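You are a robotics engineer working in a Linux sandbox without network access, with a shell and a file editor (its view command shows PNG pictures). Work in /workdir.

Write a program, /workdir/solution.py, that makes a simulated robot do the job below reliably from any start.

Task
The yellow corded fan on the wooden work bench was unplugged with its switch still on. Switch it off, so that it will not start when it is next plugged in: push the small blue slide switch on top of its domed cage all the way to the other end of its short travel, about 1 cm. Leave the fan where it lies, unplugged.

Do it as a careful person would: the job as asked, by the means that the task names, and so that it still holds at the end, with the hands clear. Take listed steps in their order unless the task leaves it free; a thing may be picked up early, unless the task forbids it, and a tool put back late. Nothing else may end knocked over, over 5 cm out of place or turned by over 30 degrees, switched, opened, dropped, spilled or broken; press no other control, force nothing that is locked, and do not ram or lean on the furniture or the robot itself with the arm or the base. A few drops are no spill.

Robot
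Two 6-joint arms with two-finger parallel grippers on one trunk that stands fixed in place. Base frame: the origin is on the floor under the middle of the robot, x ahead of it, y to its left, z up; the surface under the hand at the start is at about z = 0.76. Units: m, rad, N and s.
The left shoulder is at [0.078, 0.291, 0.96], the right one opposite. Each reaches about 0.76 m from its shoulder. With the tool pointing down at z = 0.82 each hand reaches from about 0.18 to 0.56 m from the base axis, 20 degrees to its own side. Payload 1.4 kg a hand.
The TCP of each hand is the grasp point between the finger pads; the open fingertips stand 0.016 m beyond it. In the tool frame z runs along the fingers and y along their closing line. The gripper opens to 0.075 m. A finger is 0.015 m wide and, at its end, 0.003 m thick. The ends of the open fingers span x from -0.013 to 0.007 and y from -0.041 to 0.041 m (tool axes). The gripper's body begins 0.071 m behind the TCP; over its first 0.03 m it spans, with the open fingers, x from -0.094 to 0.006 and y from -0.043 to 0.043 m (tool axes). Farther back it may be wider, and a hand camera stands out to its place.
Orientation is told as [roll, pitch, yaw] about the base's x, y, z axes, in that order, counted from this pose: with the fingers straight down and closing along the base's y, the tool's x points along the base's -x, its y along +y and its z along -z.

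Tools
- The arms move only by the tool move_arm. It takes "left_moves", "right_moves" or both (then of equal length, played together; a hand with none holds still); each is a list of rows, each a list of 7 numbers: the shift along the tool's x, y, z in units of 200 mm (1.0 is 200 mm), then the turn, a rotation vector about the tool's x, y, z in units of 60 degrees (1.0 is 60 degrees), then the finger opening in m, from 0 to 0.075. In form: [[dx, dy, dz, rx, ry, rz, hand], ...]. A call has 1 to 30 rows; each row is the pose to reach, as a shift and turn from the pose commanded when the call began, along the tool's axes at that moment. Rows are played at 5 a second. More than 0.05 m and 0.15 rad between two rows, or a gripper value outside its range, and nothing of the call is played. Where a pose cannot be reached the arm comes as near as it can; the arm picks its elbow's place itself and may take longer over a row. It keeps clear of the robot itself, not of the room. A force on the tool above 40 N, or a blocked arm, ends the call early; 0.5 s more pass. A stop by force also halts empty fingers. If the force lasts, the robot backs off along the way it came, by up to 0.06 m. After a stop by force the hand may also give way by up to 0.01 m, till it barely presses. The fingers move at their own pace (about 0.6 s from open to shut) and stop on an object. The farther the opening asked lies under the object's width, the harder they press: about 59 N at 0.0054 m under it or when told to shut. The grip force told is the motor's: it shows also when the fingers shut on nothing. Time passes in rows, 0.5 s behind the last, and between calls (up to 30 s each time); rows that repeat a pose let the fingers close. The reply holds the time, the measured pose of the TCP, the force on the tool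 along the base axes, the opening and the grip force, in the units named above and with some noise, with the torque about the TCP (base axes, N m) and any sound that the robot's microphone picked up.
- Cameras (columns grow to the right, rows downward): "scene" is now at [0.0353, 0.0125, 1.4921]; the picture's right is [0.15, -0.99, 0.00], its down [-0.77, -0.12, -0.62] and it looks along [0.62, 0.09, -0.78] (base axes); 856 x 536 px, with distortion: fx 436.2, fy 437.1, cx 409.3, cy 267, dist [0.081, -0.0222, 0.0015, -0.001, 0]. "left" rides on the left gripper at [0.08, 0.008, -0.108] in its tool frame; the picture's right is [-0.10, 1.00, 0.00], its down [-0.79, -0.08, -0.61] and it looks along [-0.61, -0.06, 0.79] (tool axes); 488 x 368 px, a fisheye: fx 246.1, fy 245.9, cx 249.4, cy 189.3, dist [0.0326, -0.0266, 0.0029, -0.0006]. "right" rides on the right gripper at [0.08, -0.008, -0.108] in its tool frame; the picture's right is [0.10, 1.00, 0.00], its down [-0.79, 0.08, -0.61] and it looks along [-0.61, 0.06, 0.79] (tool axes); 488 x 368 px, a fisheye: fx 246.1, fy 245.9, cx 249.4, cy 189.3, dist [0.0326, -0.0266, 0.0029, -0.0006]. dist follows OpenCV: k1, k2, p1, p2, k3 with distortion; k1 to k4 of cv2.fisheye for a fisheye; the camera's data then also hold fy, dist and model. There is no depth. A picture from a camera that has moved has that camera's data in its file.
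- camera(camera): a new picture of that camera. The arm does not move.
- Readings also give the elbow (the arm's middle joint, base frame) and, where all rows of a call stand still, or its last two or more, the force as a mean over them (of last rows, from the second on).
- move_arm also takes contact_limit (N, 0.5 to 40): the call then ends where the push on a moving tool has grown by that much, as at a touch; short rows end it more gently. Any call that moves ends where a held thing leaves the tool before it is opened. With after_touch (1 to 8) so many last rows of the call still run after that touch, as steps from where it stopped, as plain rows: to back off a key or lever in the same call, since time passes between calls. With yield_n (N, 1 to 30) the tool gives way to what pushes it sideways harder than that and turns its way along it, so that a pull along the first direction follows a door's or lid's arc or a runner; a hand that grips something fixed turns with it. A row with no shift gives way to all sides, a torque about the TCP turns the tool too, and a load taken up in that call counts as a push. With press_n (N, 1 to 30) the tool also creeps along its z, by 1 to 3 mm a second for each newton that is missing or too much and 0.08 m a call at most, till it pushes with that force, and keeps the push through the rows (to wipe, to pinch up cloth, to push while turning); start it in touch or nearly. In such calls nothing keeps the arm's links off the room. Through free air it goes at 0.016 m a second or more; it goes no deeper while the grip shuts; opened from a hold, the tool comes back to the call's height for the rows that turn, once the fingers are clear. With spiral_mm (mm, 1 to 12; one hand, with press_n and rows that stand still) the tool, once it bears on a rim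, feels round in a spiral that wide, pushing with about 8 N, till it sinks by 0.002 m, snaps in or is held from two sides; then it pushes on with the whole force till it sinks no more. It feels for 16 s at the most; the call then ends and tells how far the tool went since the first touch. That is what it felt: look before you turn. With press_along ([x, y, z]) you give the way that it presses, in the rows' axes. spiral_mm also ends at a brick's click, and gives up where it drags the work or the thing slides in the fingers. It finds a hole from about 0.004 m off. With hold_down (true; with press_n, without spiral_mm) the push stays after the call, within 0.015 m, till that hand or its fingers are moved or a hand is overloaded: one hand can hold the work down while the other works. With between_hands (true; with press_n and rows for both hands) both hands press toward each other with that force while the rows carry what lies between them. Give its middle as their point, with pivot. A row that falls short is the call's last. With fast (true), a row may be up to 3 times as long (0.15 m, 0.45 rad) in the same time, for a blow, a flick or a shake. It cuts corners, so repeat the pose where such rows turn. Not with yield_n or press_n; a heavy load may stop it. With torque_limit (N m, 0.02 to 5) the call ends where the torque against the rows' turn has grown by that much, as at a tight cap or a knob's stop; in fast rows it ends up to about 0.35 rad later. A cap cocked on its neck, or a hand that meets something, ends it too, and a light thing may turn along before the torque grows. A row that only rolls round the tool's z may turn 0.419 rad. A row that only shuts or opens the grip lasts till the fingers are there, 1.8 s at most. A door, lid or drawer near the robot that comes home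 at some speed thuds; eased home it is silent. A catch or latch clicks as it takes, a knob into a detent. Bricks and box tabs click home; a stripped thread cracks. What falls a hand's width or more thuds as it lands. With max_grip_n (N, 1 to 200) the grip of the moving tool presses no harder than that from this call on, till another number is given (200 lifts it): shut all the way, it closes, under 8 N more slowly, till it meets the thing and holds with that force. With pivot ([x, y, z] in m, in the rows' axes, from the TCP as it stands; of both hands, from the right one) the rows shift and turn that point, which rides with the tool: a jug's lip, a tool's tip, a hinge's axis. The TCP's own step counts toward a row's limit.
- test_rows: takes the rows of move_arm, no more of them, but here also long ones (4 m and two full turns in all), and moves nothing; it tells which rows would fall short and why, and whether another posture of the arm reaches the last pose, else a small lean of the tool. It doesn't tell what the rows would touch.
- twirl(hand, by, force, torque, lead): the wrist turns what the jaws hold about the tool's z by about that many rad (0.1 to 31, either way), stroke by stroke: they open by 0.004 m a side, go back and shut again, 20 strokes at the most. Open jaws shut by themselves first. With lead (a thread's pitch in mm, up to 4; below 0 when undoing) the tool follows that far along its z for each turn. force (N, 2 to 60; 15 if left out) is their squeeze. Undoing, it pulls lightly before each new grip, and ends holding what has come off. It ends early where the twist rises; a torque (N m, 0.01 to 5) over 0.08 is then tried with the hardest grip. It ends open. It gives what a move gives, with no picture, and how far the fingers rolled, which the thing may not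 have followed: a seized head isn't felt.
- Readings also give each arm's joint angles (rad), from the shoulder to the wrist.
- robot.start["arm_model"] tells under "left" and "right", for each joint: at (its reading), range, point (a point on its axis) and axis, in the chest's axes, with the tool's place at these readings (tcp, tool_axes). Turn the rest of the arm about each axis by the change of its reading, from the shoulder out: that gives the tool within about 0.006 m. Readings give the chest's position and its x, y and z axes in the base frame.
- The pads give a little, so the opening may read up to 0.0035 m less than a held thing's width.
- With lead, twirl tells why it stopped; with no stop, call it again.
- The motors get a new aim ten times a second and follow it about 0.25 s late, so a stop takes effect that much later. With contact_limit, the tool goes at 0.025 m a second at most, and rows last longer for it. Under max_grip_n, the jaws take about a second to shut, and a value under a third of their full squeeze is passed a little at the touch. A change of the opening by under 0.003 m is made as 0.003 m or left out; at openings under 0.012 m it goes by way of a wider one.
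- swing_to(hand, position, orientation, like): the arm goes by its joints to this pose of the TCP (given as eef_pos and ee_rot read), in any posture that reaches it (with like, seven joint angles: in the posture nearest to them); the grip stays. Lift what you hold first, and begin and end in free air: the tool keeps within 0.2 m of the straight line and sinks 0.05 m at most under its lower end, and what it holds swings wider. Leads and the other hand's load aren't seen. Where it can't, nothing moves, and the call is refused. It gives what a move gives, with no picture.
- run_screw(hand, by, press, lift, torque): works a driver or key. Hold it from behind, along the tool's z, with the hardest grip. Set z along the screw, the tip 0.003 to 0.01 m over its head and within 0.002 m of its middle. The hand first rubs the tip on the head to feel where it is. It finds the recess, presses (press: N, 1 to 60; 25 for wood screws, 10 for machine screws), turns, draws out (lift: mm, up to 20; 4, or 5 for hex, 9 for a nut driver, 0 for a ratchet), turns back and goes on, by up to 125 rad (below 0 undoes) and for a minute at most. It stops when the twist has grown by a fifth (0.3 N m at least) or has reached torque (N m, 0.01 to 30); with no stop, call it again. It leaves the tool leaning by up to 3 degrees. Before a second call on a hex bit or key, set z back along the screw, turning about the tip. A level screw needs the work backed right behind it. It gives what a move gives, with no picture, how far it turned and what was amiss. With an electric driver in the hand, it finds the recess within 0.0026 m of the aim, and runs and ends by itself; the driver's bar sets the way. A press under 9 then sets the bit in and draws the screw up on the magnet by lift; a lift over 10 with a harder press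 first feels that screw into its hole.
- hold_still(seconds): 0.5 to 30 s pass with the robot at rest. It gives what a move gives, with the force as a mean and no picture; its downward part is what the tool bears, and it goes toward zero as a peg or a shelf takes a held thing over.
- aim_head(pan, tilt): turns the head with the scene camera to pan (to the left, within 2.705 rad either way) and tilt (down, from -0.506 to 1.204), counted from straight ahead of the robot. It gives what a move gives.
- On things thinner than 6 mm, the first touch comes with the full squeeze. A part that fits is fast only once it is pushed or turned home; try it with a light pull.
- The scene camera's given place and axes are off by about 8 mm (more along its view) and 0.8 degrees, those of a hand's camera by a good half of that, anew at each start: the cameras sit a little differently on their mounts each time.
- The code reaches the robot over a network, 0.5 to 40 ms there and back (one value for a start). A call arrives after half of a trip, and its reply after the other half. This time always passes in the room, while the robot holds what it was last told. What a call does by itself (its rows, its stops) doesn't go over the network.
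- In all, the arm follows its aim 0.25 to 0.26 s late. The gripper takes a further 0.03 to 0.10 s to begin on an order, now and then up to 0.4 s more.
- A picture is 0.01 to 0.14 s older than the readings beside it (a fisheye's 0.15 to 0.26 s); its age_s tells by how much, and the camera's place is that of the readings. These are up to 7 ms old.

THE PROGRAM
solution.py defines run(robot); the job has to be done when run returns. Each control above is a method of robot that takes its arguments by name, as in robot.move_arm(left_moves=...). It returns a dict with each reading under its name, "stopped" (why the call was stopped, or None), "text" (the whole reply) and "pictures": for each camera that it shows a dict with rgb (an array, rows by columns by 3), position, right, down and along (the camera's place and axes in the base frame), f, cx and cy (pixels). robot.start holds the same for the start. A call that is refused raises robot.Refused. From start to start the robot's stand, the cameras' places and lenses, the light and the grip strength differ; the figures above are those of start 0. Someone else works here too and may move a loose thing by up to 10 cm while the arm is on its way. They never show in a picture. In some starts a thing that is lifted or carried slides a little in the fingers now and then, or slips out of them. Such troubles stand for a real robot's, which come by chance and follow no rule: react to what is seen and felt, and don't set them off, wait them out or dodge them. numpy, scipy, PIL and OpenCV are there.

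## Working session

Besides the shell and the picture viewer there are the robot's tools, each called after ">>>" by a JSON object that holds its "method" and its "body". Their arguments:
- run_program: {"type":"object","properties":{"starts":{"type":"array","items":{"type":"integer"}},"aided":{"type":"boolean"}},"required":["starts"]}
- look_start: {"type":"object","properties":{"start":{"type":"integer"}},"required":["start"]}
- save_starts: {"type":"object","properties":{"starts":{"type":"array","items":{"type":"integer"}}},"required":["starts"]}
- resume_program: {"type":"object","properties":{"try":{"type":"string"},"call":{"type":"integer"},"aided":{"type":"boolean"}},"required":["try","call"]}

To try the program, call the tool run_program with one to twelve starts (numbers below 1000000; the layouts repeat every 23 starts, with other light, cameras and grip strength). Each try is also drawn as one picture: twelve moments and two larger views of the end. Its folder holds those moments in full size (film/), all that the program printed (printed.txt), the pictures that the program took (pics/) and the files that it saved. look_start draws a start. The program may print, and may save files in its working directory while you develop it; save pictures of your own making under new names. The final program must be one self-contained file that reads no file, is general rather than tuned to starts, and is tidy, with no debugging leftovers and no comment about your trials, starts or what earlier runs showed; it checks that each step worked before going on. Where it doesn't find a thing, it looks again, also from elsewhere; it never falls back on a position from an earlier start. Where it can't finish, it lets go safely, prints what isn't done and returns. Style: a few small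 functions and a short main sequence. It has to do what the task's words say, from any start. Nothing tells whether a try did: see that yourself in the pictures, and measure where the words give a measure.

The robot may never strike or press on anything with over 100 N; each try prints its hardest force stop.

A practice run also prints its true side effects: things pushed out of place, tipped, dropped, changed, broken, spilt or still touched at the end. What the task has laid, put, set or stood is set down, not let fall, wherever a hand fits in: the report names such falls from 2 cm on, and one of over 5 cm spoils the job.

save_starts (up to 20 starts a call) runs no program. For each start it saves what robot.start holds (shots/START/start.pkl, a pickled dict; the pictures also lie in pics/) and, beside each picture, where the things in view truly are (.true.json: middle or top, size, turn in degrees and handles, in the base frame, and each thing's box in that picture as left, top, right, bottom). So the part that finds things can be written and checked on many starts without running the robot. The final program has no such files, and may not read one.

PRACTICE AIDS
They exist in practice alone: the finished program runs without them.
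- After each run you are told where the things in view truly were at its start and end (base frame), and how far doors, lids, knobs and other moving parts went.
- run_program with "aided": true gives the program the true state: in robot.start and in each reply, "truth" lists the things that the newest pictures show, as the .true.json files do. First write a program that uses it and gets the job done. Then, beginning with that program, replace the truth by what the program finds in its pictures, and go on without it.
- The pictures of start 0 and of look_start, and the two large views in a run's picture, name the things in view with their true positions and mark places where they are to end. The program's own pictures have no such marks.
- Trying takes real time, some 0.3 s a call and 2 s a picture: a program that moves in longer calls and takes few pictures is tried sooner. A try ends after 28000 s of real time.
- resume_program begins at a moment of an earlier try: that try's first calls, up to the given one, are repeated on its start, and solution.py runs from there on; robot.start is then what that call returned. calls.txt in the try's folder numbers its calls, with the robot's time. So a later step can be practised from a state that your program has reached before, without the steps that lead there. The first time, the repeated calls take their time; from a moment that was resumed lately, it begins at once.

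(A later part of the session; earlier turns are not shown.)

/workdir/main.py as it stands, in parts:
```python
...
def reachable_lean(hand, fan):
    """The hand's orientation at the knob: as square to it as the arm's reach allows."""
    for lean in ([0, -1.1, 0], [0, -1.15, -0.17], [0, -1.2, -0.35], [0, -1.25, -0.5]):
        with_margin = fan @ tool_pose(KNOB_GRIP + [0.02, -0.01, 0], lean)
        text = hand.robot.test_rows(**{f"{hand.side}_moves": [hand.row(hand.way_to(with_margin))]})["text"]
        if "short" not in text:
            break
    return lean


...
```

```bash
cd /workdir && ls runs/011_start0; cat runs/011_start0/log.txt
```

```text
calls.txt
film
film.png
log.txt
pics
printed.txt
solution.py
 move 5 l now [ 332.8  301.4 1030.3] [  0.1 -28.3 -11.5] aim-now [-2.8 -1.4 -0.3] [-0.1 -0.3  0.1] F [4.1 1.  4. ] gap 75.0 q3 1.81
 move 5 r now [ 329.3 -301.5 1029.2] [ -0.2 -28.1  11.5] aim-now [0.7 1.5 0.8] [ 0.2 -0.5  0. ] F [1.7 0.7 1.8] gap 75.0 q3 1.82
SURVEY [650.4 -11.1 764.9] yaw -2.6 q 1.00 travel 0.98 (0.012, None)
 move 9 r now [ 487.9 -107.1  938.2] [ -0.9 -43.3  -1.6] aim-now [4.4 1.7 0.6] [ 0.2 -0.6 -0.4] F [ 0.3 -1.7  0.9] gap 34.2 q3 1.70
LOOK 11 r tip [-143.1 -108.3  179.1] [ -2.6 -42.9   2.8] q 0.93 shift [-10.5   3.6   0.1] (0.012, ([0.64, -0.019, 0.843], -3.0, 0))
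 move 12 r now [ 548.2 -102.2  885.3] [  2.7 -51.6  -5.5] aim-now [ 0.1 -1.7 -6.8] [-0.4  0.3  0.2] F [-0.8 -0.8  1.9] gap 34.2 q3 1.76
LOOK 14 r tip [-86.9 -98.  124.6] [  0.  -51.   -0.3] q 0.92 shift [ 1.3 -3.8  0. ] (0.012, ([0.64, -0.019, 0.843], -3.0, 0))
 move 15 r now [ 548.4 -109.3  879.2] [  2.7 -51.3  -5.7] aim-now [-1.5 -1.3 -7.6] [-0.5  0.6  0.7] F [1.3 1.1 1.9] gap 34.2 q3 1.78
LOOK 17 r tip [ -85.4 -105.4  118.3] [  0.3 -50.7  -0.3] q 0.95 shift [-0.1 -0.6  0.2] (0.012, ([0.64, -0.019, 0.843], -3.0, 0))
 move 18 r now [ 566.5 -112.4  861.3] [  1.9 -50.5  -4.7] aim-now [ 2.9  1.2 -1.6] [0. 0. 0.] F [-6.6 -2.7  1.7] gap 34.2 q3 1.71
LOOK 20 r tip [ -68.3 -106.1  102.1] [ -1.7 -48.8   1. ] q 0.88 shift [-1.  -1.7  0.4] (0.012, ([0.64, -0.019, 0.843], -3.0, 0))
 move 21 r now [ 573.9 -110.2  866.8] [  3.5 -52.2  -5.8] aim-now [ 0.8 -0.4 -3. ] [ 0.2  0.2 -0.1] F [-1.7 -0.9  0.2] gap 34.2 q3 1.71
LOOK 23 r tip [ -60.7 -104.3  106. ] [  0.6 -51.6  -0.2] q 0.94 shift [ 1.2  1.  -0.5] (0.012, ([0.64, -0.019, 0.843], -3.0, 0))
 move 24 r now [ 581.5 -110.7  863.9] [  3.4 -51.6  -5.8] aim-now [ 0.9 -0.9 -3.1] [-0.4  0.8  0.2] F [-5.4 -1.7  1. ] gap 34.2 q3 1.66
LOOK 26 r tip [ -53.6 -105.1  102. ] [  1.4 -51.4  -0.8] q 0.90 shift [ 1.1  0.9 -0.3] (0.012, ([0.64, -0.019, 0.843], -3.0, 0))
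 move 27 r now [ 581.3 -111.   864.3] [  3.1 -51.2  -5.6] aim-now [ 1.1 -0.6 -3.5] [-0.1  0.4  0. ] F [-3.3 -1.3  0.4] gap 7.7 q3 1.66
 move 28 l now [563.1  39.2 981.9] [ -1.2 -52.4  -8.1] aim-now [ 3.1 -2.6 -5.9] [0.1 0.  0.6] F [-7.2  5.6 -2.6] gap 33.6 q3 1.33
LOOK 30 l tip [-82.3  47.1 218.5] [ -0.1 -51.4  -5.5] q 0.92 shift [-5.6 -4.3  0.8] (0.012, ([0.64, -0.018, 0.843], -3.0, 0))
   TEXT 31 test_rows ['every row is in reach'] None
LEAN [0, -1.1, 0]
 move 32 l now [638.5   5.  939.1] [ -2.  -63.5  -1.3] aim-now [ 1.7 -2.5 -2.4] [ 0.2 -0.5  0.1] F [-4.9  4.6 -0.1] gap 33.6 q3 1.17
LOOK 34 l tip [ -1.9  16.3 174.1] [  0.6 -61.4   0.2] q 0.83 shift [-3.1  1.5 -0.2] (0.012, ([0.64, -0.018, 0.843], -3.0, 0))
 move 35 l now [650.9  -2.2 928.6] [ -4.8 -66.3   1.1] aim-now [ -0.2   0.3 -11.1] [ 2.3  0.7 -2.3] F [-0.8 -0.3  1.8] gap 33.6 q3 1.18
LOOK 37 l tip [ 10.6   8.6 163.6] [ -1.6 -65.    1.3] q 0.84 shift [-0.3  1.5 -0.6] (0.012, ([0.64, -0.018, 0.843], -3.0, 0))
 move 38 l now [648.4   0.8 919.1] [ -2.4 -64.7  -1. ] aim-now [  0.    1.6 -10.8] [ 1.5  1.1 -1.6] F [-3.5  2.4  0.1] gap 33.6 q3 1.17
LOOK 40 l tip [  6.5   9.9 154.4] [  0.6 -62.9   0.5] q 0.93 shift [ 1.6  1.7 -0.2] (0.012, ([0.64, -0.018, 0.843], -3.0, 0))
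 move 41 l now [650.4   2.9 916.7] [ -2.4 -64.5  -2.1] aim-now [-0.2  2.5 -8.3] [ 0.9  0.8 -1.1] F [ 6.  -5.3  1.5] gap 33.6 q3 1.18
LOOK 43 l tip [  8.1  11.2 150.1] [  0.8 -61.7  -0.6] q 0.89 shift [-0.3  0.9  0.5] (0.012, ([0.64, -0.018, 0.843], -3.0, 0))
 move 44 l now [651.9   5.3 906.5] [ -3.6 -65.9  -1.1] aim-now [-1.3  1.7 -5.8] [ 1.2  0.9 -1.3] F [ 3.8 -3.2  2.1] gap 33.6 q3 1.24
LOOK 46 l tip [ 10.2  14.8 141.1] [ -1.3 -64.8  -0.2] q 0.86 shift [-0.8 -0.8  0.2] (0.012, ([0.64, -0.018, 0.843], -3.0, 0))
 move 47 l now [648.3   6.4 908.4] [ -2.1 -64.   -1.8] aim-now [-0.2 -0.9 -6.3] [ 1.   0.7 -0.4] F [-4.1  3.4 -0.6] gap 33.6 q3 1.20
LOOK 49 l tip [  5.5  17.1 143.1] [ -0.2 -63.1   0.4] q 0.89 shift [ 1.1 -1.6 -0. ] (0.012, ([0.64, -0.018, 0.843], -3.0, 0))
 move 50 l now [650.7   3.2 907. ] [ -1.9 -63.9  -1.9] aim-now [-0.3 -2.1 -5.5] [ 0.9  0.6 -0.7] F [-5.2  4.7 -1. ] gap 33.6 q3 1.17
LOOK 52 l tip [  9.2  15.9 141.8] [  0.2 -63.   -0.1] q 0.94 shift [-1.3 -1.7 -0.1] (0.012, ([0.64, -0.018, 0.843], -3.0, 0))
 move 53 l now [651.    0.9 907. ] [ -2.2 -63.9  -1.9] aim-now [-0.6  0.2 -5.5] [ 1.2  0.6 -0.7] F [-4.2  3.7  0.1] gap 10.9 q3 1.16
 move 54 l now [650.8   0.7 907.8] [ -2.4 -64.1  -1.5] aim-now [-3.3  0.7 -6.3] [ 1.5  0.9 -1.1] F [ 9.6 -5.6 -0.3] gap 10.9 q3 1.16
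 move 54 r now [ 581.1 -110.5  864.5] [  3.1 -51.2  -5.5] aim-now [ 1.3 -1.1 -3.7] [-0.1  0.4 -0.1] F [-5.2 -0.9  2.6] gap 7.7 q3 1.66
 move 55 l now [650.8   0.6 907.9] [ -3.2 -64.6  -0.5] aim-now [-6.3  1.2 -7.2] [ 2.5  1.6 -2.5] F [12.1 -7.6  1.3] gap 10.9 q3 1.18
 move 55 r now [ 581.1 -110.6  864.4] [  3.1 -51.2  -5.4] aim-now [ 1.5 -1.5 -3.9] [-0.1  0.4 -0.3] F [-5.9 -1.2  0.2] gap 7.7 q3 1.66
 move 56 l now [650.6   0.6 907.6] [ -3.1 -64.5  -0.5] aim-now [-9.1  1.8 -7.8] [ 3.3  2.2 -3.7] F [ 7.  -3.8 -0.2] gap 10.9 q3 1.18
 move 56 r now [ 581.1 -110.6  864.3] [  3.1 -51.2  -5.5] aim-now [ 1.6 -1.9 -3.9] [-0.1  0.5 -0.5] F [-6.2 -2.6  1.1] gap 7.7 q3 1.66
 move 57 l now [650.3   0.5 907.6] [ -3.1 -64.6  -0.6] aim-now [-11.7   2.5  -8.3] [ 4.   2.9 -4.9] F [ 9.3 -5.5  1.1] gap 10.9 q3 1.18
 move 57 r now [ 581.1 -110.6  864.4] [  3.1 -51.2  -5.5] aim-now [ 1.8 -2.4 -4. ] [-0.1  0.5 -0.6] F [-6.2 -2.5  1.7] gap 7.7 q3 1.66
 move 58 l now [650.1   0.2 907.8] [ -3.3 -64.6  -0.5] aim-now [-14.5   3.5  -9.1] [ 5.   3.6 -6. ] F [13.  -7.7 -0.8] gap 10.9 q3 1.19
 move 58 r now [ 581.2 -110.6  864.4] [  3.1 -51.2  -5.5] aim-now [ 1.9 -2.8 -4.1] [-0.1  0.6 -0.7] F [-5.5 -2.6 -0.2] gap 7.7 q3 1.65
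 move 59 l now [649.4   0.7 907.7] [ -3.3 -64.6  -0.6] aim-now [-16.7   4.   -9.8] [ 5.8  4.4 -7.1] F [12.2 -8.2  0.4] gap 10.9 q3 1.19
 move 59 r now [ 580.7 -110.4  864.3] [  3.  -51.1  -5.5] aim-now [ 2.5 -3.5 -4.1] [ 0.   0.5 -0.8] F [-6.7 -3.   2. ] gap 7.7 q3 1.65
 move 60 l now [648.4   1.4 907.5] [ -3.  -64.5  -0.8] aim-now [-18.6   3.8 -10.3] [ 6.3  5.1 -7.8] F [11.5 -8.1  0.6] gap 10.9 q3 1.20
 move 60 r now [ 580.3 -110.   864.4] [  2.9 -50.9  -5.4] aim-now [ 3.6 -4.5 -4.1] [ 0.2  0.3 -1. ] F [-8.2 -2.1  1.6] gap 7.7 q3 1.65
 move 61 l now [642.8   1.8 908. ] [ -1.3 -63.5  -2.9] aim-now [-16.1   3.3 -11.3] [ 5.2  4.7 -6.5] F [ 8.4 -6.9  0.1] gap 10.9 q3 1.21
 move 61 r now [ 580.1 -110.   864.4] [  2.9 -50.8  -5.3] aim-now [ 4.8 -5.5 -4.2] [ 0.4 -0.1 -1.3] F [-8.5 -1.6 -0.1] gap 7.7 q3 1.65
   TEXT 62 move_arm ['heard: click'] None
 move 62 l now [637.2   2.7 907.1] [ -0.6 -62.9  -3.6] aim-now [-13.5   2.3 -11.5] [ 3.8  3.7 -5. ] F [ 8.7 -6.9 -0.1] gap 10.9 q3 1.23
 move 62 r now [ 580.3 -109.9  864.3] [  3.  -50.9  -5.3] aim-now [ 5.8 -6.7 -4.1] [ 0.5 -0.4 -1.7] F [-5.4  0.5  3.3] gap 7.7 q3 1.65
 move 63 l now [636.7   2.1 907.3] [ -2.8 -64.1  -1.4] aim-now [-16.    2.3 -12. ] [ 4.8  3.9 -5.9] F [11.2 -6.8 -0.2] gap 10.9 q3 1.27
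 move 63 r now [ 580.4 -109.9  864.4] [  3.1 -50.9  -5.4] aim-now [ 6.7 -7.8 -4.2] [ 0.5 -0.7 -1.9] F [-4.5  1.3  3.9] gap 7.7 q3 1.65
 move 64 l now [638.    3.5 907.4] [ -3.3 -64.4  -0.6] aim-now [-1.4 -1.4 -0.1] [ 0.5  0.3 -0.7] F [-2.7  1.6 -2.9] gap 10.9 q3 1.28
 move 64 r now [ 579.9 -109.2  864.8] [  3.  -50.9  -5.2] aim-now [ 0.5 -0.7 -0.4] [ 0.1  0.  -0.2] F [0.4 1.2 1.1] gap 7.7 q3 1.65
 move 65 l now [637.5   2.4 907.1] [ -3.5 -64.3  -0.6] aim-now [-0.8 -0.4  0.2] [ 0.7  0.2 -0.7] F [-3.3  2.4 -1.4] gap 33.9 q3 1.28
 move 66 l now [576.7   6.8 962.5] [ -2.9 -63.9  -1.7] aim-now [-2.8  0.2  5.3] [ 0.1 -0.2  0.3] F [ 5.4 -2.7  1.4] gap 33.9 q3 1.49
 move 67 r now [ 579.9 -109.1  864.8] [  3.  -50.9  -5.1] aim-now [ 0.5 -0.8 -0.4] [ 0.1  0.  -0.3] F [ 0.1  0.3 -0.3] gap 33.8 q3 1.65
 move 68 r now [ 528.5 -107.9  935.5] [  3.1 -50.8  -5. ] aim-now [-2.4 -0.7  3. ] [ 0.  -0.1 -0.4] F [ 3.5  0.9 -0.2] gap 33.8 q3 1.74
 move 69 l now [ 330.7  301.  1027.6] [  0.2 -28.3 -11.2] aim-now [-0.7 -1.   2.4] [-0.2 -0.3 -0.2] F [-1.6 -0.5 -2.3] gap 33.9 q3 1.83
 move 69 r now [ 330.5 -300.9 1023.8] [ -0.1 -28.3  11.2] aim-now [-0.5  0.9  6.2] [ 0.1 -0.3  0.3] F [ 0.9  0.1 -1.5] gap 33.8 q3 1.84
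SURVEY [648.5  -8.8 765.3] yaw -2.3 q 1.00 travel -0.06 (0.0, None)
```

View /workdir/runs/011_start0/film.png

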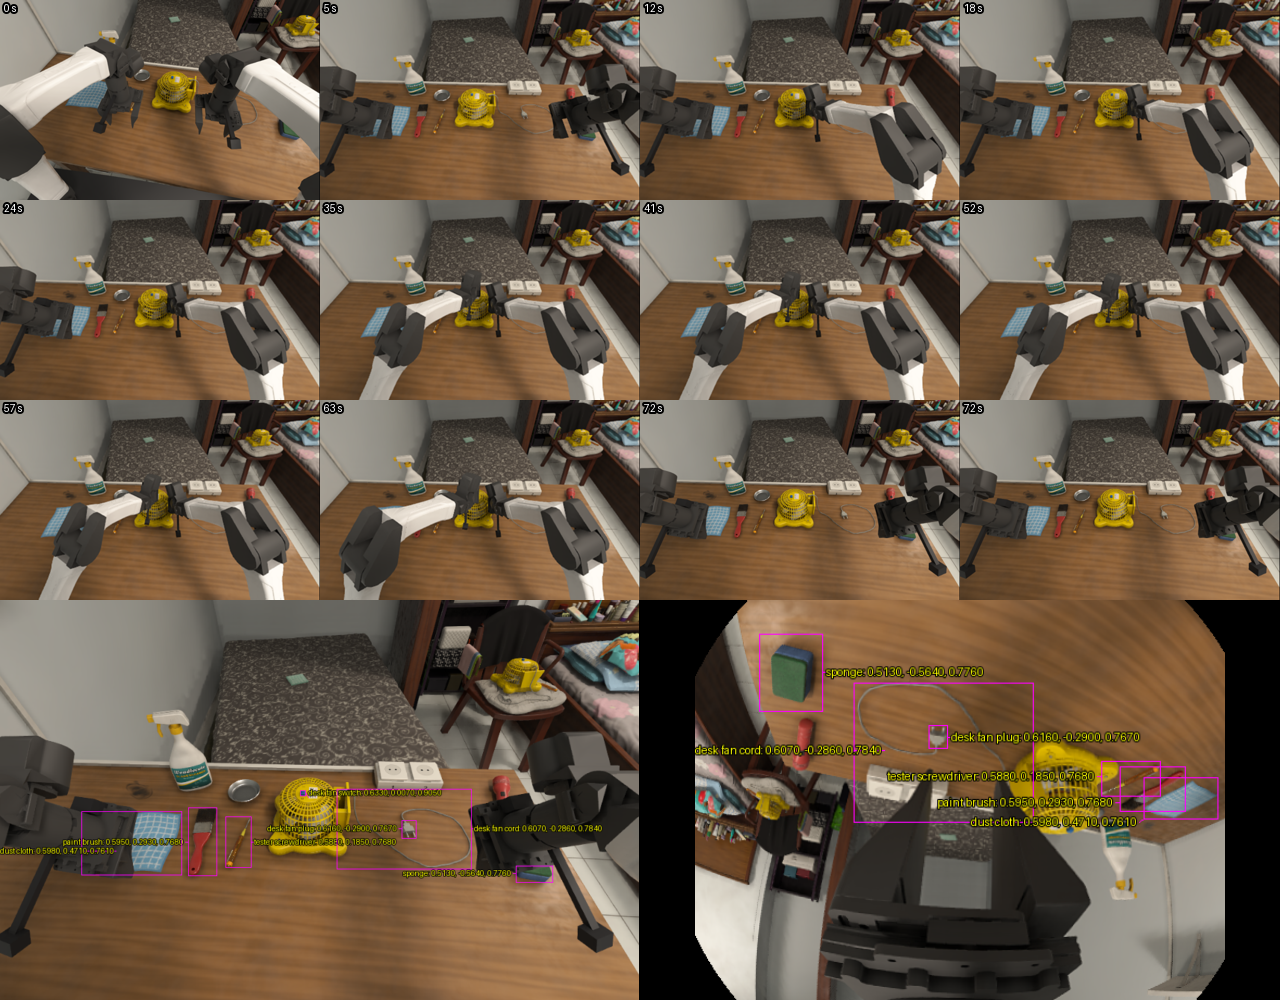

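```bash
cd /workdir && sed -i 's/if "short" not in text:/if "every row is in reach" in text:/' main.py && cat main.py dev.py > solution.py
```

```text
(no output)
```

>>> {"method": "run_program", "body": {"starts": [10,1,5,9], "aided": true}}

```text
start 10: the program ran to its end; ended at 71 s after 69 calls; force stops 0; side effects: none; picture: runs/012_start10/film.png
truly, at the start (base frame, m): desk fan switch middle [0.647, -0.117, 0.905], slid to 0.012 (shut 0.0, open 0.012); tester screwdriver middle [0.601, 0.067, 0.768], turned -17.0 degrees; desk fan motor cage middle [0.639, -0.139, 0.843], turned -7.0 degrees; desk fan impeller middle [0.64, -0.13, 0.797], turned to -0.0 degrees (shut 0.0, open 360.0); tool drawer middle [0.445, 0.19, 0.644], slid to 0.0 (shut 0.0, open 0.32); desk fan middle [0.64, -0.13, 0.776], turned -7.0 degrees; paint brush middle [0.615, 0.175, 0.768], turned -2.0 degrees
truly, at the end (base frame, m): desk fan switch middle [0.635, -0.113, 0.905], slid to 0.0 (shut 0.0, open 0.012); desk fan screw 4 middle [0.555, -0.194, 0.792], turned -7.0 degrees; desk fan cord middle [0.588, -0.404, 0.784]; desk fan motor cage middle [0.638, -0.136, 0.843], turned -7.0 degrees; desk fan plug middle [0.597, -0.408, 0.767], turned 93.0 degrees; dust cloth middle [0.629, 0.351, 0.761], its own corners [[0.532, 0.458, 0.761], [0.521, 0.262, 0.761], [0.718, 0.251, 0.761], [0.729, 0.446, 0.761]], 100% lying open; paint brush middle [0.615, 0.175, 0.768], turned -2.0 degrees; tool drawer middle [0.445, 0.19, 0.644], slid to 0.0 (shut 0.0, open 0.32); tester screwdriver middle [0.601, 0.067, 0.768], turned -17.0 degrees; desk fan impeller middle [0.639, -0.127, 0.797], turned to -0.1 degrees (shut 0.0, open 360.0); desk fan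 middle [0.639, -0.127, 0.776], turned -7.0 degrees
truly, parts that move: desk fan switch slides from 0 (shut) to 12 (open) mm: 12 at the start, -0 to 12 on the way, 0 at the end; desk fan impeller turns from 0 (shut) to 360 (open) degrees: -0 at the start, -0.1 to -0 on the way, -0.1 at the end; tool drawer slides from 0 (shut) to 320 (open) mm: 0 at the start, 0 to 0 on the way, 0 at the end; spray bottle trigger turns from 0 (shut) to 20 (open) degrees: -0 at the start, -0 to -0 on the way, -0 at the end
The fan's switch is off.

start 1: the program ran to its end; ended at 73 s after 70 calls; force stops 0; side effects: none; picture: runs/012_start1/film.png
truly, at the start (base frame, m): desk fan switch middle [0.643, -0.112, 0.905], slid to 0.012 (shut 0.0, open 0.012); desk fan motor cage middle [0.635, -0.134, 0.843], turned -6.0 degrees; tester screwdriver middle [0.595, 0.072, 0.768], turned -16.0 degrees; desk fan cord middle [0.587, -0.4, 0.784]; desk fan impeller middle [0.636, -0.125, 0.797], turned to -0.0 degrees (shut 0.0, open 360.0); desk fan plug middle [0.596, -0.403, 0.767], turned 94.0 degrees; desk fan middle [0.636, -0.125, 0.776], turned -6.0 degrees; paint brush middle [0.608, 0.18, 0.768], turned -1.0 degrees
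truly, at the end (base frame, m): desk fan switch middle [0.63, -0.108, 0.905], slid to 0.0 (shut 0.0, open 0.012); desk fan screw 4 middle [0.551, -0.191, 0.792], turned -5.0 degrees; desk fan cord middle [0.587, -0.399, 0.784]; desk fan motor cage middle [0.633, -0.131, 0.843], turned -5.0 degrees; desk fan plug middle [0.596, -0.403, 0.767], turned 94.0 degrees; dust cloth middle [0.621, 0.357, 0.761], its own corners [[0.522, 0.462, 0.761], [0.513, 0.267, 0.761], [0.711, 0.257, 0.761], [0.72, 0.452, 0.761]], 100% lying open; paint brush middle [0.608, 0.18, 0.768], turned -1.0 degrees; tester screwdriver middle [0.595, 0.072, 0.768], turned -16.0 degrees; tool drawer middle [0.438, 0.193, 0.644], slid to 0.0 (shut 0.0, open 0.32); desk fan impeller middle [0.634, -0.122, 0.797], turned to -0.7 degrees (shut 0.0, open 360.0)
truly, parts that move: desk fan switch slides from 0 (shut) to 12 (open) mm: 12 at the start, -0 to 12 on the way, 0 at the end; desk fan impeller turns from 0 (shut) to 360 (open) degrees: -0 at the start, -0.7 to -0 on the way, -0.7 at the end; tool drawer slides from 0 (shut) to 320 (open) mm: 0 at the start, 0 to 0 on the way, 0 at the end; spray bottle trigger turns from 0 (shut) to 20 (open) degrees: -0 at the start, -0 to -0 on the way, -0 at the end
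The fan's switch is off.

start 5: the program ran to its end; ended at 77 s after 73 calls; force stops 0; side effects: none; picture: runs/012_start5/film.png
truly, at the start (base frame, m): desk fan switch middle [0.652, -0.004, 0.905], slid to 0.012 (shut 0.0, open 0.012); tester screwdriver middle [0.588, 0.175, 0.768], turned -11.0 degrees; desk fan motor cage middle [0.646, -0.027, 0.843], turned -1.0 degrees; paint brush middle [0.591, 0.283, 0.768], turned 4.0 degrees; spares drawer middle [0.411, -0.309, 0.644], slid to 0.0 (shut 0.0, open 0.32); desk fan cord middle [0.622, -0.296, 0.784]; desk fan impeller middle [0.646, -0.018, 0.797], turned to -0.0 degrees (shut 0.0, open 360.0); desk fan plug middle [0.631, -0.299, 0.767], turned 99.0 degrees; desk fan middle [0.646, -0.018, 0.776], turned -1.0 degrees
truly, at the end (base frame, m): desk fan switch middle [0.638, -0.003, 0.905], slid to 0.0 (shut 0.0, open 0.012); tester screwdriver middle [0.588, 0.175, 0.768], turned -11.0 degrees; paint brush middle [0.591, 0.283, 0.768], turned 4.0 degrees; desk fan cord middle [0.622, -0.295, 0.784]; desk fan screw 4 middle [0.568, -0.092, 0.792], turned 0.0 degrees; dust cloth middle [0.588, 0.461, 0.761], its own corners [[0.48, 0.557, 0.761], [0.489, 0.361, 0.761], [0.687, 0.369, 0.761], [0.678, 0.565, 0.761]], 100% lying open; desk fan plug middle [0.631, -0.299, 0.767], turned 99.0 degrees; sponge middle [0.537, -0.576, 0.776]
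truly, parts that move: desk fan switch slides from 0 (shut) to 12 (open) mm: 12 at the start, -0 to 12 on the way, 0 at the end; spares drawer slides from 0 (shut) to 320 (open) mm: 0 at the start, 0 to 0 on the way, 0 at the end; desk fan impeller turns from 0 (shut) to 360 (open) degrees: -0 at the start, -0.2 to -0 on the way, -0.2 at the end; spray bottle trigger turns from 0 (shut) to 20 (open) degrees: -0 at the start, -0 to -0 on the way, -0 at the end
The fan's switch is off.

start 9: the program ran to its end; ended at 69 s after 65 calls; force stops 0; side effects: none; picture: runs/012_start9/film.png
truly, at the start (base frame, m): desk fan switch middle [0.635, 0.107, 0.905], slid to 0.012 (shut 0.0, open 0.012); tester screwdriver middle [0.547, 0.276, 0.768], turned -3.0 degrees; desk fan motor cage middle [0.632, 0.083, 0.843], turned 7.0 degrees; paint brush middle [0.536, 0.384, 0.768], turned 12.0 degrees; desk fan impeller middle [0.63, 0.093, 0.797], turned to -0.0 degrees (shut 0.0, open 360.0); desk fan middle [0.63, 0.093, 0.776], turned 7.0 degrees; spares drawer middle [0.435, -0.227, 0.644], slid to 0.0 (shut 0.0, open 0.32)
truly, at the end (base frame, m): desk fan switch middle [0.621, 0.108, 0.905], slid to 0.0 (shut 0.0, open 0.012); tester screwdriver middle [0.547, 0.276, 0.768], turned -3.0 degrees; paint brush middle [0.536, 0.384, 0.768], turned 12.0 degrees; spares drawer middle [0.435, -0.227, 0.644], slid to 0.0 (shut 0.0, open 0.32); sponge middle [0.596, -0.475, 0.776]; desk fan motor cage middle [0.63, 0.086, 0.843], turned 7.0 degrees; desk fan cord middle [0.643, -0.186, 0.784]; dust cloth middle [0.51, 0.559, 0.761], its own corners [[0.39, 0.64, 0.761], [0.424, 0.447, 0.761], [0.62, 0.481, 0.761], [0.585, 0.674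, 0.761]], 100% lying open; desk fan impeller middle [0.629, 0.095, 0.797], turned to -0.0 degrees (shut 0.0, open 360.0); desk fan plug middle [0.653, -0.188, 0.767], turned 107.0 degrees
truly, parts that move: desk fan switch slides from 0 (shut) to 12 (open) mm: 12 at the start, -0 to 12 on the way, 0 at the end; desk fan impeller turns from 0 (shut) to 360 (open) degrees: -0 at the start, -0 to -0 on the way, -0 at the end; spares drawer slides from 0 (shut) to 320 (open) mm: 0 at the start, 0 to 0 on the way, 0 at the end; spray bottle trigger turns from 0 (shut) to 20 (open) degrees: -0 at the start, -0 to -0 on the way, -0 at the end
The fan's switch is off.
```

```bash
cd /workdir && cat runs/012_start10/log.txt | grep -v '^ move .* r now' | cut -c1-170 | tail -n +8; for s in 1 5 9; do echo == $s; grep -E 'LOOK|LEAN|TEXT|SURV' runs/012_start$s/log.txt | cut -c1-110; grep -B3 'click' runs/012_start$s/log.txt | head -3| cut -c1-170; done
```

```text
LOOK 26 r tip [ -52.6 -103.3  103.8] [ -0.3 -49.9   0. ] q 0.83 shift [-1.  -0.3  0.6] (0.012, ([0.639, -0.139, 0.843], -7.0, 0))
 move 28 l now [563.  -71.4 986.6] [ -0.1 -53.  -12.5] aim-now [ 0.4 -0.1 -1.6] [-0.   0.1  0.3] F [-8.4  8.1 -3.3] gap 34.4 q3 0.76
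LOOK 30 l tip [-83.1  56.3 212.3] [  4.7 -50.1  -8.5] q 0.91 shift [  0.4 -20.    6.7] (0.012, ([0.639, -0.138, 0.843], -7.0, 0))
   TEXT 31 test_rows [] None
   TEXT 32 test_rows [] None
   TEXT 33 test_rows ['every row is in reach'] None
LEAN [0, -1.2, -0.35]
 move 34 l now [ 632.6 -123.   961.3] [ -8.3 -72.1 -19.8] aim-now [ 2.1  1.  -5.2] [ 0.8  0.1 -0.7] F [-0.4 -0.2  0.9] gap 34.4 q3 0.97
LOOK 36 l tip [ -5.6   8.5 180.2] [ -2.9 -67.8 -16.5] q 0.81 shift [-0.8  8.8  0.3] (0.012, ([0.639, -0.138, 0.843], -7.0, 0))
 move 37 l now [ 646.9 -120.7  934.4] [ -5.2 -72.8 -23.4] aim-now [ 3.3 -0.2 -3.3] [ 1.2 -0.2 -1.2] F [-6.2  4.7  0. ] gap 34.4 q3 0.95
LOOK 39 l tip [  8.3  12.7 153.7] [ -1.  -69.  -19.7] q 0.73 shift [-1.9  1.3 -0.9] (0.012, ([0.639, -0.138, 0.843], -7.0, 0))
 move 40 l now [ 648.6 -121.6  927.7] [ -3.7 -73.  -24.6] aim-now [ 1.9  0.5 -7.8] [ 0.9  0.1 -0.5] F [-5.5  3.8  0.5] gap 34.4 q3 0.95
LOOK 42 l tip [ 10.7  12.4 147.6] [  0.4 -68.8 -20.9] q 0.78 shift [-0.9 -0.  -0.8] (0.012, ([0.639, -0.138, 0.843], -7.0, 0))
 move 43 l now [ 648.5 -120.8  922.3] [ -3.2 -73.3 -24.3] aim-now [-0.4  0.4 -7.7] [-0.3  0.5  0.3] F [ 2.6 -1.7  1.6] gap 34.4 q3 0.97
LOOK 45 l tip [ 10.9  15.3 141.4] [  1.1 -69.5 -20.6] q 0.85 shift [-0.9 -1.7  0.9] (0.012, ([0.639, -0.138, 0.843], -7.0, 0))
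 move 46 l now [ 648.1 -122.1  922.7] [ -4.8 -73.4 -23. ] aim-now [-3.2 -0.1 -6.9] [ 0.3  1.3 -0.6] F [ 7.2 -5.1  1.7] gap 34.4 q3 0.97
LOOK 48 l tip [ 10.6  14.7 141.3] [ -0.4 -70.1 -19.2] q 0.81 shift [-0.1 -0.8  0.5] (0.012, ([0.639, -0.138, 0.843], -7.0, 0))
 move 49 l now [ 645.3 -122.7  922.2] [ -4.6 -72.2 -23.6] aim-now [-3.3 -0.8 -5.3] [ 0.9  1.4 -1.2] F [-1.5  2.1 -0.6] gap 34.4 q3 0.96
LOOK 51 l tip [  8.5  13.9 141.7] [ -0.1 -68.2 -19.6] q 0.84 shift [-0.6 -0.  -0.7] (0.012, ([0.639, -0.138, 0.843], -7.0, 0))
 move 52 l now [ 644.8 -123.7  922.5] [ -4.5 -72.2 -23.9] aim-now [-2.8  0.1 -5.6] [ 0.7  1.4 -0.9] F [ 2.  -2.3  0.3] gap 14.3 q3 0.96
 move 53 l now [ 644.6 -124.1  922.9] [ -5.1 -72.5 -23.2] aim-now [-5.6  1.  -6.2] [ 1.4  1.7 -1.6] F [ 8.7 -5.8 -0.2] gap 14.3 q3 0.96
 move 54 l now [ 643.8 -124.1  922.8] [ -6.  -73.  -22.2] aim-now [-7.6  1.8 -6.7] [ 2.8  2.5 -3.2] F [ 3.7 -2.   0.6] gap 14.3 q3 0.98
 move 55 l now [ 642.8 -124.   923.7] [ -5.9 -72.9 -22.1] aim-now [-9.5  2.7 -8.2] [ 4.   3.2 -4.7] F [ 15.7 -10.3   0. ] gap 14.3 q3 0.99
 move 56 l now [ 641.  -123.1  922.7] [ -5.4 -72.5 -22.6] aim-now [-10.5   2.9  -8.6] [ 4.5  3.6 -5.6] F [ 3.4 -3.6 -0.2] gap 14.3 q3 1.00
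 move 57 l now [ 636.8 -122.8  922.9] [ -4.4 -72.  -23.6] aim-now [-9.2  3.  -9.5] [ 4.2  3.4 -5.7] F [ 6.1 -5.2  0.8] gap 14.3 q3 1.02
 move 58 l now [ 635.5 -119.9  922.8] [ -4.7 -71.9 -23.3] aim-now [-10.8   0.8 -10.5] [ 4.5  3.1 -6.3] F [ 13.3 -11.6  -0.3] gap 14.3 q3 1.04
   TEXT 59 move_arm ['heard: click'] None
 move 59 l now [ 631.7 -122.2  922.8] [ -4.9 -72.1 -23.4] aim-now [-10.3   1.1 -11.5] [ 5.   3.  -6.8] F [ 8.8 -6.2  0.6] gap 14.3 q3 1.06
 move 60 l now [ 630.8 -121.8  922.7] [ -5.4 -72.6 -22.7] aim-now [-12.3   1.5 -12.6] [ 5.9  3.4 -8. ] F [10.  -7.7  0.9] gap 14.3 q3 1.09
 move 61 l now [ 632.  -120.2  922.6] [ -5.8 -73.  -21.7] aim-now [-1.2 -1.6  0.1] [ 0.5  0.4 -1. ] F [-3.7  1.6 -0.3] gap 14.3 q3 1.09
 move 62 l now [ 631.6 -121.4  922.6] [ -6.2 -73.  -21.7] aim-now [-0.8 -0.4  0.1] [ 0.9  0.4 -1. ] F [-2.2  1.6 -0.9] gap 34.2 q3 1.09
 move 63 l now [574.3 -88.8 963.7] [ -4.  -71.6 -23.9] aim-now [-2.3 -1.3  9.8] [-1.4 -1.   1.2] F [ 4.8 -4.7 -0.1] gap 34.2 q3 1.47
 move 66 l now [ 330.7  300.5 1025.6] [  0.2 -28.  -11.4] aim-now [-0.7 -0.5  4.4] [-0.2 -0.6 -0.1] F [ 0.4 -0.8 -2.3] gap 34.2 q3 1.83
SURVEY [ 642.3 -120.9  773.8] yaw -6.4 q 1.00 travel 0.06 (0.0, ([0.638, -0.136, 0.843], -7.0, 0))
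== 1
SURVEY [ 632.8 -137.7  759.9] yaw -7.0 q 1.00 travel 0.99 (0.012, ([0.635, -0.134, 0.843], -6.0, 0))
LOOK 11 r tip [-157.5 -115.8  190.4] [  1.2 -47.4   1.8] q 0.97 shift [  5.9   0.7 -25.8] (0.012, ([0.635, -0.
LOOK 14 r tip [ -96.4 -106.   109.6] [ -1.6 -49.4   1.3] q 0.92 shift [6.7 1.4 4.2] (0.012, ([0.635, -0.134, 0
LOOK 17 r tip [ -65.1 -108.7  104.3] [ -0.2 -51.3  -0.4] q 0.94 shift [1.9 2.4 1.2] (0.012, ([0.635, -0.134, 0
LOOK 20 r tip [ -58.8 -105.1  108.1] [  0.7 -51.5  -0.7] q 0.95 shift [-0.5  0.9  0.5] (0.012, ([0.635, -0.134
LOOK 23 r tip [ -52.6 -102.7  103.4] [ -0.5 -49.8   0.5] q 0.92 shift [-0.7 -0.8  0.9] (0.012, ([0.635, -0.134
LOOK 27 l tip [-88.   33.  213.7] [ -1.9 -51.8  -6.4] q 0.91 shift [ 6.  13.6  2.8] (0.012, ([0.635, -0.134, 0
   TEXT 28 test_rows [] None
   TEXT 29 test_rows [] None
   TEXT 30 test_rows ['every row is in reach'] None
LEAN [0, -1.2, -0.35]
LOOK 33 l tip [ -8.4  16.9 186.6] [  0.9 -69.5 -20.7] q 0.76 shift [ 0.7 -1.1 -0.4] (0.012, ([0.635, -0.134, 0
LOOK 36 l tip [  5.7  14.8 147.1] [  0.6 -68.2 -21.2] q 0.72 shift [-0.5 -1.3 -0.1] (0.012, ([0.635, -0.134, 0
LOOK 39 l tip [ 10.5  13.4 146.5] [  0.3 -68.7 -20.9] q 0.78 shift [-0.8 -0.7 -0.2] (0.012, ([0.635, -0.134, 0
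LOOK 42 l tip [ 10.2  14.1 142.1] [  0.  -69.1 -20.1] q 0.80 shift [-0.7 -0.6  0.3] (0.012, ([0.635, -0.134, 0
LOOK 45 l tip [ 10.4  14.3 142. ] [ -0.9 -69.9 -19. ] q 0.82 shift [-0.1 -1.5 -0. ] (0.012, ([0.635, -0.134, 0
LOOK 48 l tip [  9.3  14.7 142.2] [  0.  -68.3 -19.8] q 0.80 shift [-0.8 -0.  -0.1] (0.012, ([0.635, -0.134, 0
   TEXT 60 move_arm ['heard: click'] None
SURVEY [ 631.  -134.7  760.1] yaw -6.4 q 1.00 travel 0.03 (0.0, ([0.633, -0.131, 0.843], -5.0, 0))
 move 58 r now [ 572.9 -220.5  849. ] [ -0.8 -45.3  -7.7] aim-now [  5.1 -16.3  -3.1] [-1.4 -1.  -2.4] F [-6.4  1.4  1.9] gap 7.6 q3 1.75
 move 59 l now [ 638.5 -110.9  904.3] [  0.2 -68.4 -24.4] aim-now [-24.9 -13.1  -9.8] [ 1.   4.2 -6.1] F [ 4.8 -0.9  0. ] gap 14.1 q3 0.97
 move 59 r now [ 573.1 -220.8  849. ] [ -0.8 -45.4  -7.8] aim-now [  6.5 -20.5  -3.1] [-1.6 -1.4 -3.1] F [-10.3   0.2   3.5] gap 7.6 q3 1.75
== 5
SURVEY [647.8 -22.8 744.8] yaw -1.1 q 1.00 travel 0.90 (0.012, None)
LOOK 11 r tip [-145.9 -121.9  156. ] [ -4.5 -39.3   2.9] q 0.89 shift [-7.6 13.4 35. ] (0.012, ([0.646, -0.027
LOOK 14 r tip [-87.  -93.3 123.3] [  0.8 -51.   -1.1] q 0.92 shift [-0.9 -5.8 -1.3] (0.012, ([0.646, -0.027, 0
LOOK 17 r tip [ -85.4 -105.6  115. ] [ -0.5 -50.3   0.6] q 0.94 shift [-1.  -0.5  1. ] (0.012, ([0.646, -0.027
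LOOK 20 r tip [ -64.9 -102.8  110.4] [ -0.4 -50.4   0.1] q 0.93 shift [-0.5 -1.3 -1.2] (0.012, ([0.646, -0.027
LOOK 23 r tip [ -54.5 -106.6  101.5] [  0.3 -50.4  -0.2] q 0.71 shift [ 0.5 -0.2 -0.3] (0.012, ([0.646, -0.027
LOOK 27 l tip [-76.7  52.9 182.8] [  2.6 -47.4  -7.4] q 0.91 shift [ -5.  -11.8  42. ] (0.012, ([0.646, -0.028
   TEXT 28 test_rows ['every row is in reach'] None
LEAN [0, -1.1, 0]
LOOK 31 l tip [ -0.8  18.5 180.7] [ -1.3 -61.9  -0.1] q 0.74 shift [-5.9  2.6 -2.5] (0.012, ([0.646, -0.028, 0
LOOK 34 l tip [  7.5   8.8 155. ] [  2.5 -62.8   0.3] q 0.94 shift [ 2.3  3.1 -2.2] (0.012, ([0.646, -0.028, 0
LOOK 37 l tip [  7.    6.5 141.5] [ -0.4 -63.4  -0.1] q 0.85 shift [0.9 2.7 2.1] (0.012, ([0.646, -0.028, 0.84
LOOK 40 l tip [  6.1  14.7 147.6] [  0.2 -63.2  -0.6] q 0.87 shift [ 0.8 -0.2  0.4] (0.012, ([0.646, -0.028, 0
LOOK 43 l tip [  9.1  12.3 156.2] [  0.7 -62.8   0.5] q 0.93 shift [-0.1 -0.4 -1.4] (0.012, ([0.646, -0.028, 0
LOOK 46 l tip [  9.3  11.4 150.1] [ -1.8 -64.1   1.4] q 0.86 shift [0.3 0.7 0.3] (0.012, ([0.646, -0.028, 0.84
LOOK 49 l tip [ 10.   12.8 148. ] [ -1.6 -64.3   0.4] q 0.92 shift [-1.2 -0.3 -0.8] (0.012, ([0.646, -0.028, 0
LOOK 52 l tip [  9.2  15.3 141.3] [  0.7 -62.6  -0.7] q 0.81 shift [-0.9 -1.4 -0.2] (0.012, ([0.646, -0.028, 0
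   TEXT 63 move_arm ['heard: click'] None
SURVEY [645.2 -21.6 744.9] yaw -0.3 q 1.00 travel 0.02 (0.0, None)
 move 61 r now [ 587.6 -118.   871. ] [  4.8 -53.3  -3.8] aim-now [ 4.2 -4.6 -3.7] [ 0.8  0.1 -2.3] F [-5.4 -0.1  1.5] gap 7.8 q3 1.71
 move 62 l now [640.9 -12.1 923.8] [ -7.  -65.7   3.8] aim-now [-16.6   8.6 -18.3] [ 8.1  4.9 -8.7] F [ 6.2 -6.   0.6] gap 10.9 q3 1.19
 move 62 r now [ 587.5 -117.9  871. ] [  4.9 -53.3  -4. ] aim-now [ 4.9 -5.5 -3.6] [ 0.9 -0.  -2.4] F [-6.1 -0.9  0.6] gap 7.8 q3 1.70
== 9
SURVEY [642.4  95.6 763.6] yaw 7.0 q 1.00 travel 0.96 (0.012, ([0.632, 0.083, 0.843], 7.0, 0))
LOOK 11 r tip [-138.1 -118.6  169.2] [ -1.6 -39.3   0.4] q 0.91 shift [-18.6  13.   22.9] (0.012, ([0.632, 0.0
LOOK 14 r tip [-81.5 -97.3 121.4] [  1.5 -51.2  -1.3] q 0.92 shift [-2.1 -5.5 -1.8] (0.012, ([0.632, 0.083, 0.
LOOK 17 r tip [ -88.9 -102.1  111.2] [ -1.  -49.6   0.6] q 0.90 shift [-0.2 -1.6  0.5] (0.012, ([0.632, 0.083,
LOOK 20 r tip [ -65.  -104.   112.7] [ -0.3 -50.6   0.4] q 0.93 shift [ 0.1 -2.4 -1.2] (0.012, ([0.632, 0.083,
LOOK 23 r tip [ -63.4 -106.5  104.8] [ -0.3 -49.8   0.3] q 0.80 shift [-0.6  0.3 -0.3] (0.012, ([0.632, 0.083,
LOOK 26 r tip [ -54.3 -102.6  104.6] [  0.4 -52.2  -0.6] q 0.89 shift [ 2.6 -0.7 -1.5] (0.012, ([0.632, 0.083,
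LOOK 30 l tip [-74.6  50.7 206. ] [ -1.3 -49.2  -4.1] q 0.93 shift [-7.  -7.4  8.3] (0.012, ([0.632, 0.084, 0.
   TEXT 31 test_rows ['every row is in reach'] None
LEAN [0, -1.1, 0]
LOOK 34 l tip [ -3.2  16.1 179.2] [ -0.  -62.2   0.1] q 0.74 shift [-5.  -0.1 -1.2] (0.012, ([0.632, 0.084, 0.
LOOK 37 l tip [  7.6   8.9 155.1] [  2.2 -63.8  -2.5] q 0.93 shift [-0.2  2.9 -1.3] (0.012, ([0.632, 0.084, 0.
LOOK 40 l tip [  9.8  10.9 157.2] [  0.3 -63.9   0.5] q 0.88 shift [ 0.9  0.8 -0.1] (0.012, ([0.632, 0.084, 0.
LOOK 43 l tip [ 10.   13.4 148.1] [ -1.5 -62.4   1.6] q 0.94 shift [-0.4 -0.8 -0.1] (0.012, ([0.632, 0.084, 0.
LOOK 46 l tip [  9.6  15.2 141.3] [ -1.8 -63.8   0.9] q 0.88 shift [-1.4 -2.1  0.3] (0.012, ([0.632, 0.084, 0.
   TEXT 55 move_arm ['heard: click'] None
SURVEY [640.7  97.7 764. ] yaw 6.9 q 1.00 travel -0.06 (0.0, ([0.63, 0.086, 0.843], 7.0, 0))
 move 53 r now [585.   -8.4 881. ] [  1.8 -55.5   6.3] aim-now [ 5.6 -3.1 -3.9] [ 0.9 -0.3 -1.9] F [-3.2 -0.7  1.4] gap 7.7 q3 1.46
 move 54 l now [628.4 103.7 911.8] [ -0.7 -66.4   5.7] aim-now [-14.    5.2 -12.1] [ 5.3  4.1 -6. ] F [ 6.  -3.8 -0.6] gap 11.0 q3 1.62
 move 54 r now [585.1  -8.9 880.9] [  1.8 -55.5   6.3] aim-now [ 6.5 -3.8 -3.7] [ 1.1 -0.4 -2.2] F [-6.3 -2.4  0.1] gap 7.7 q3 1.46
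```

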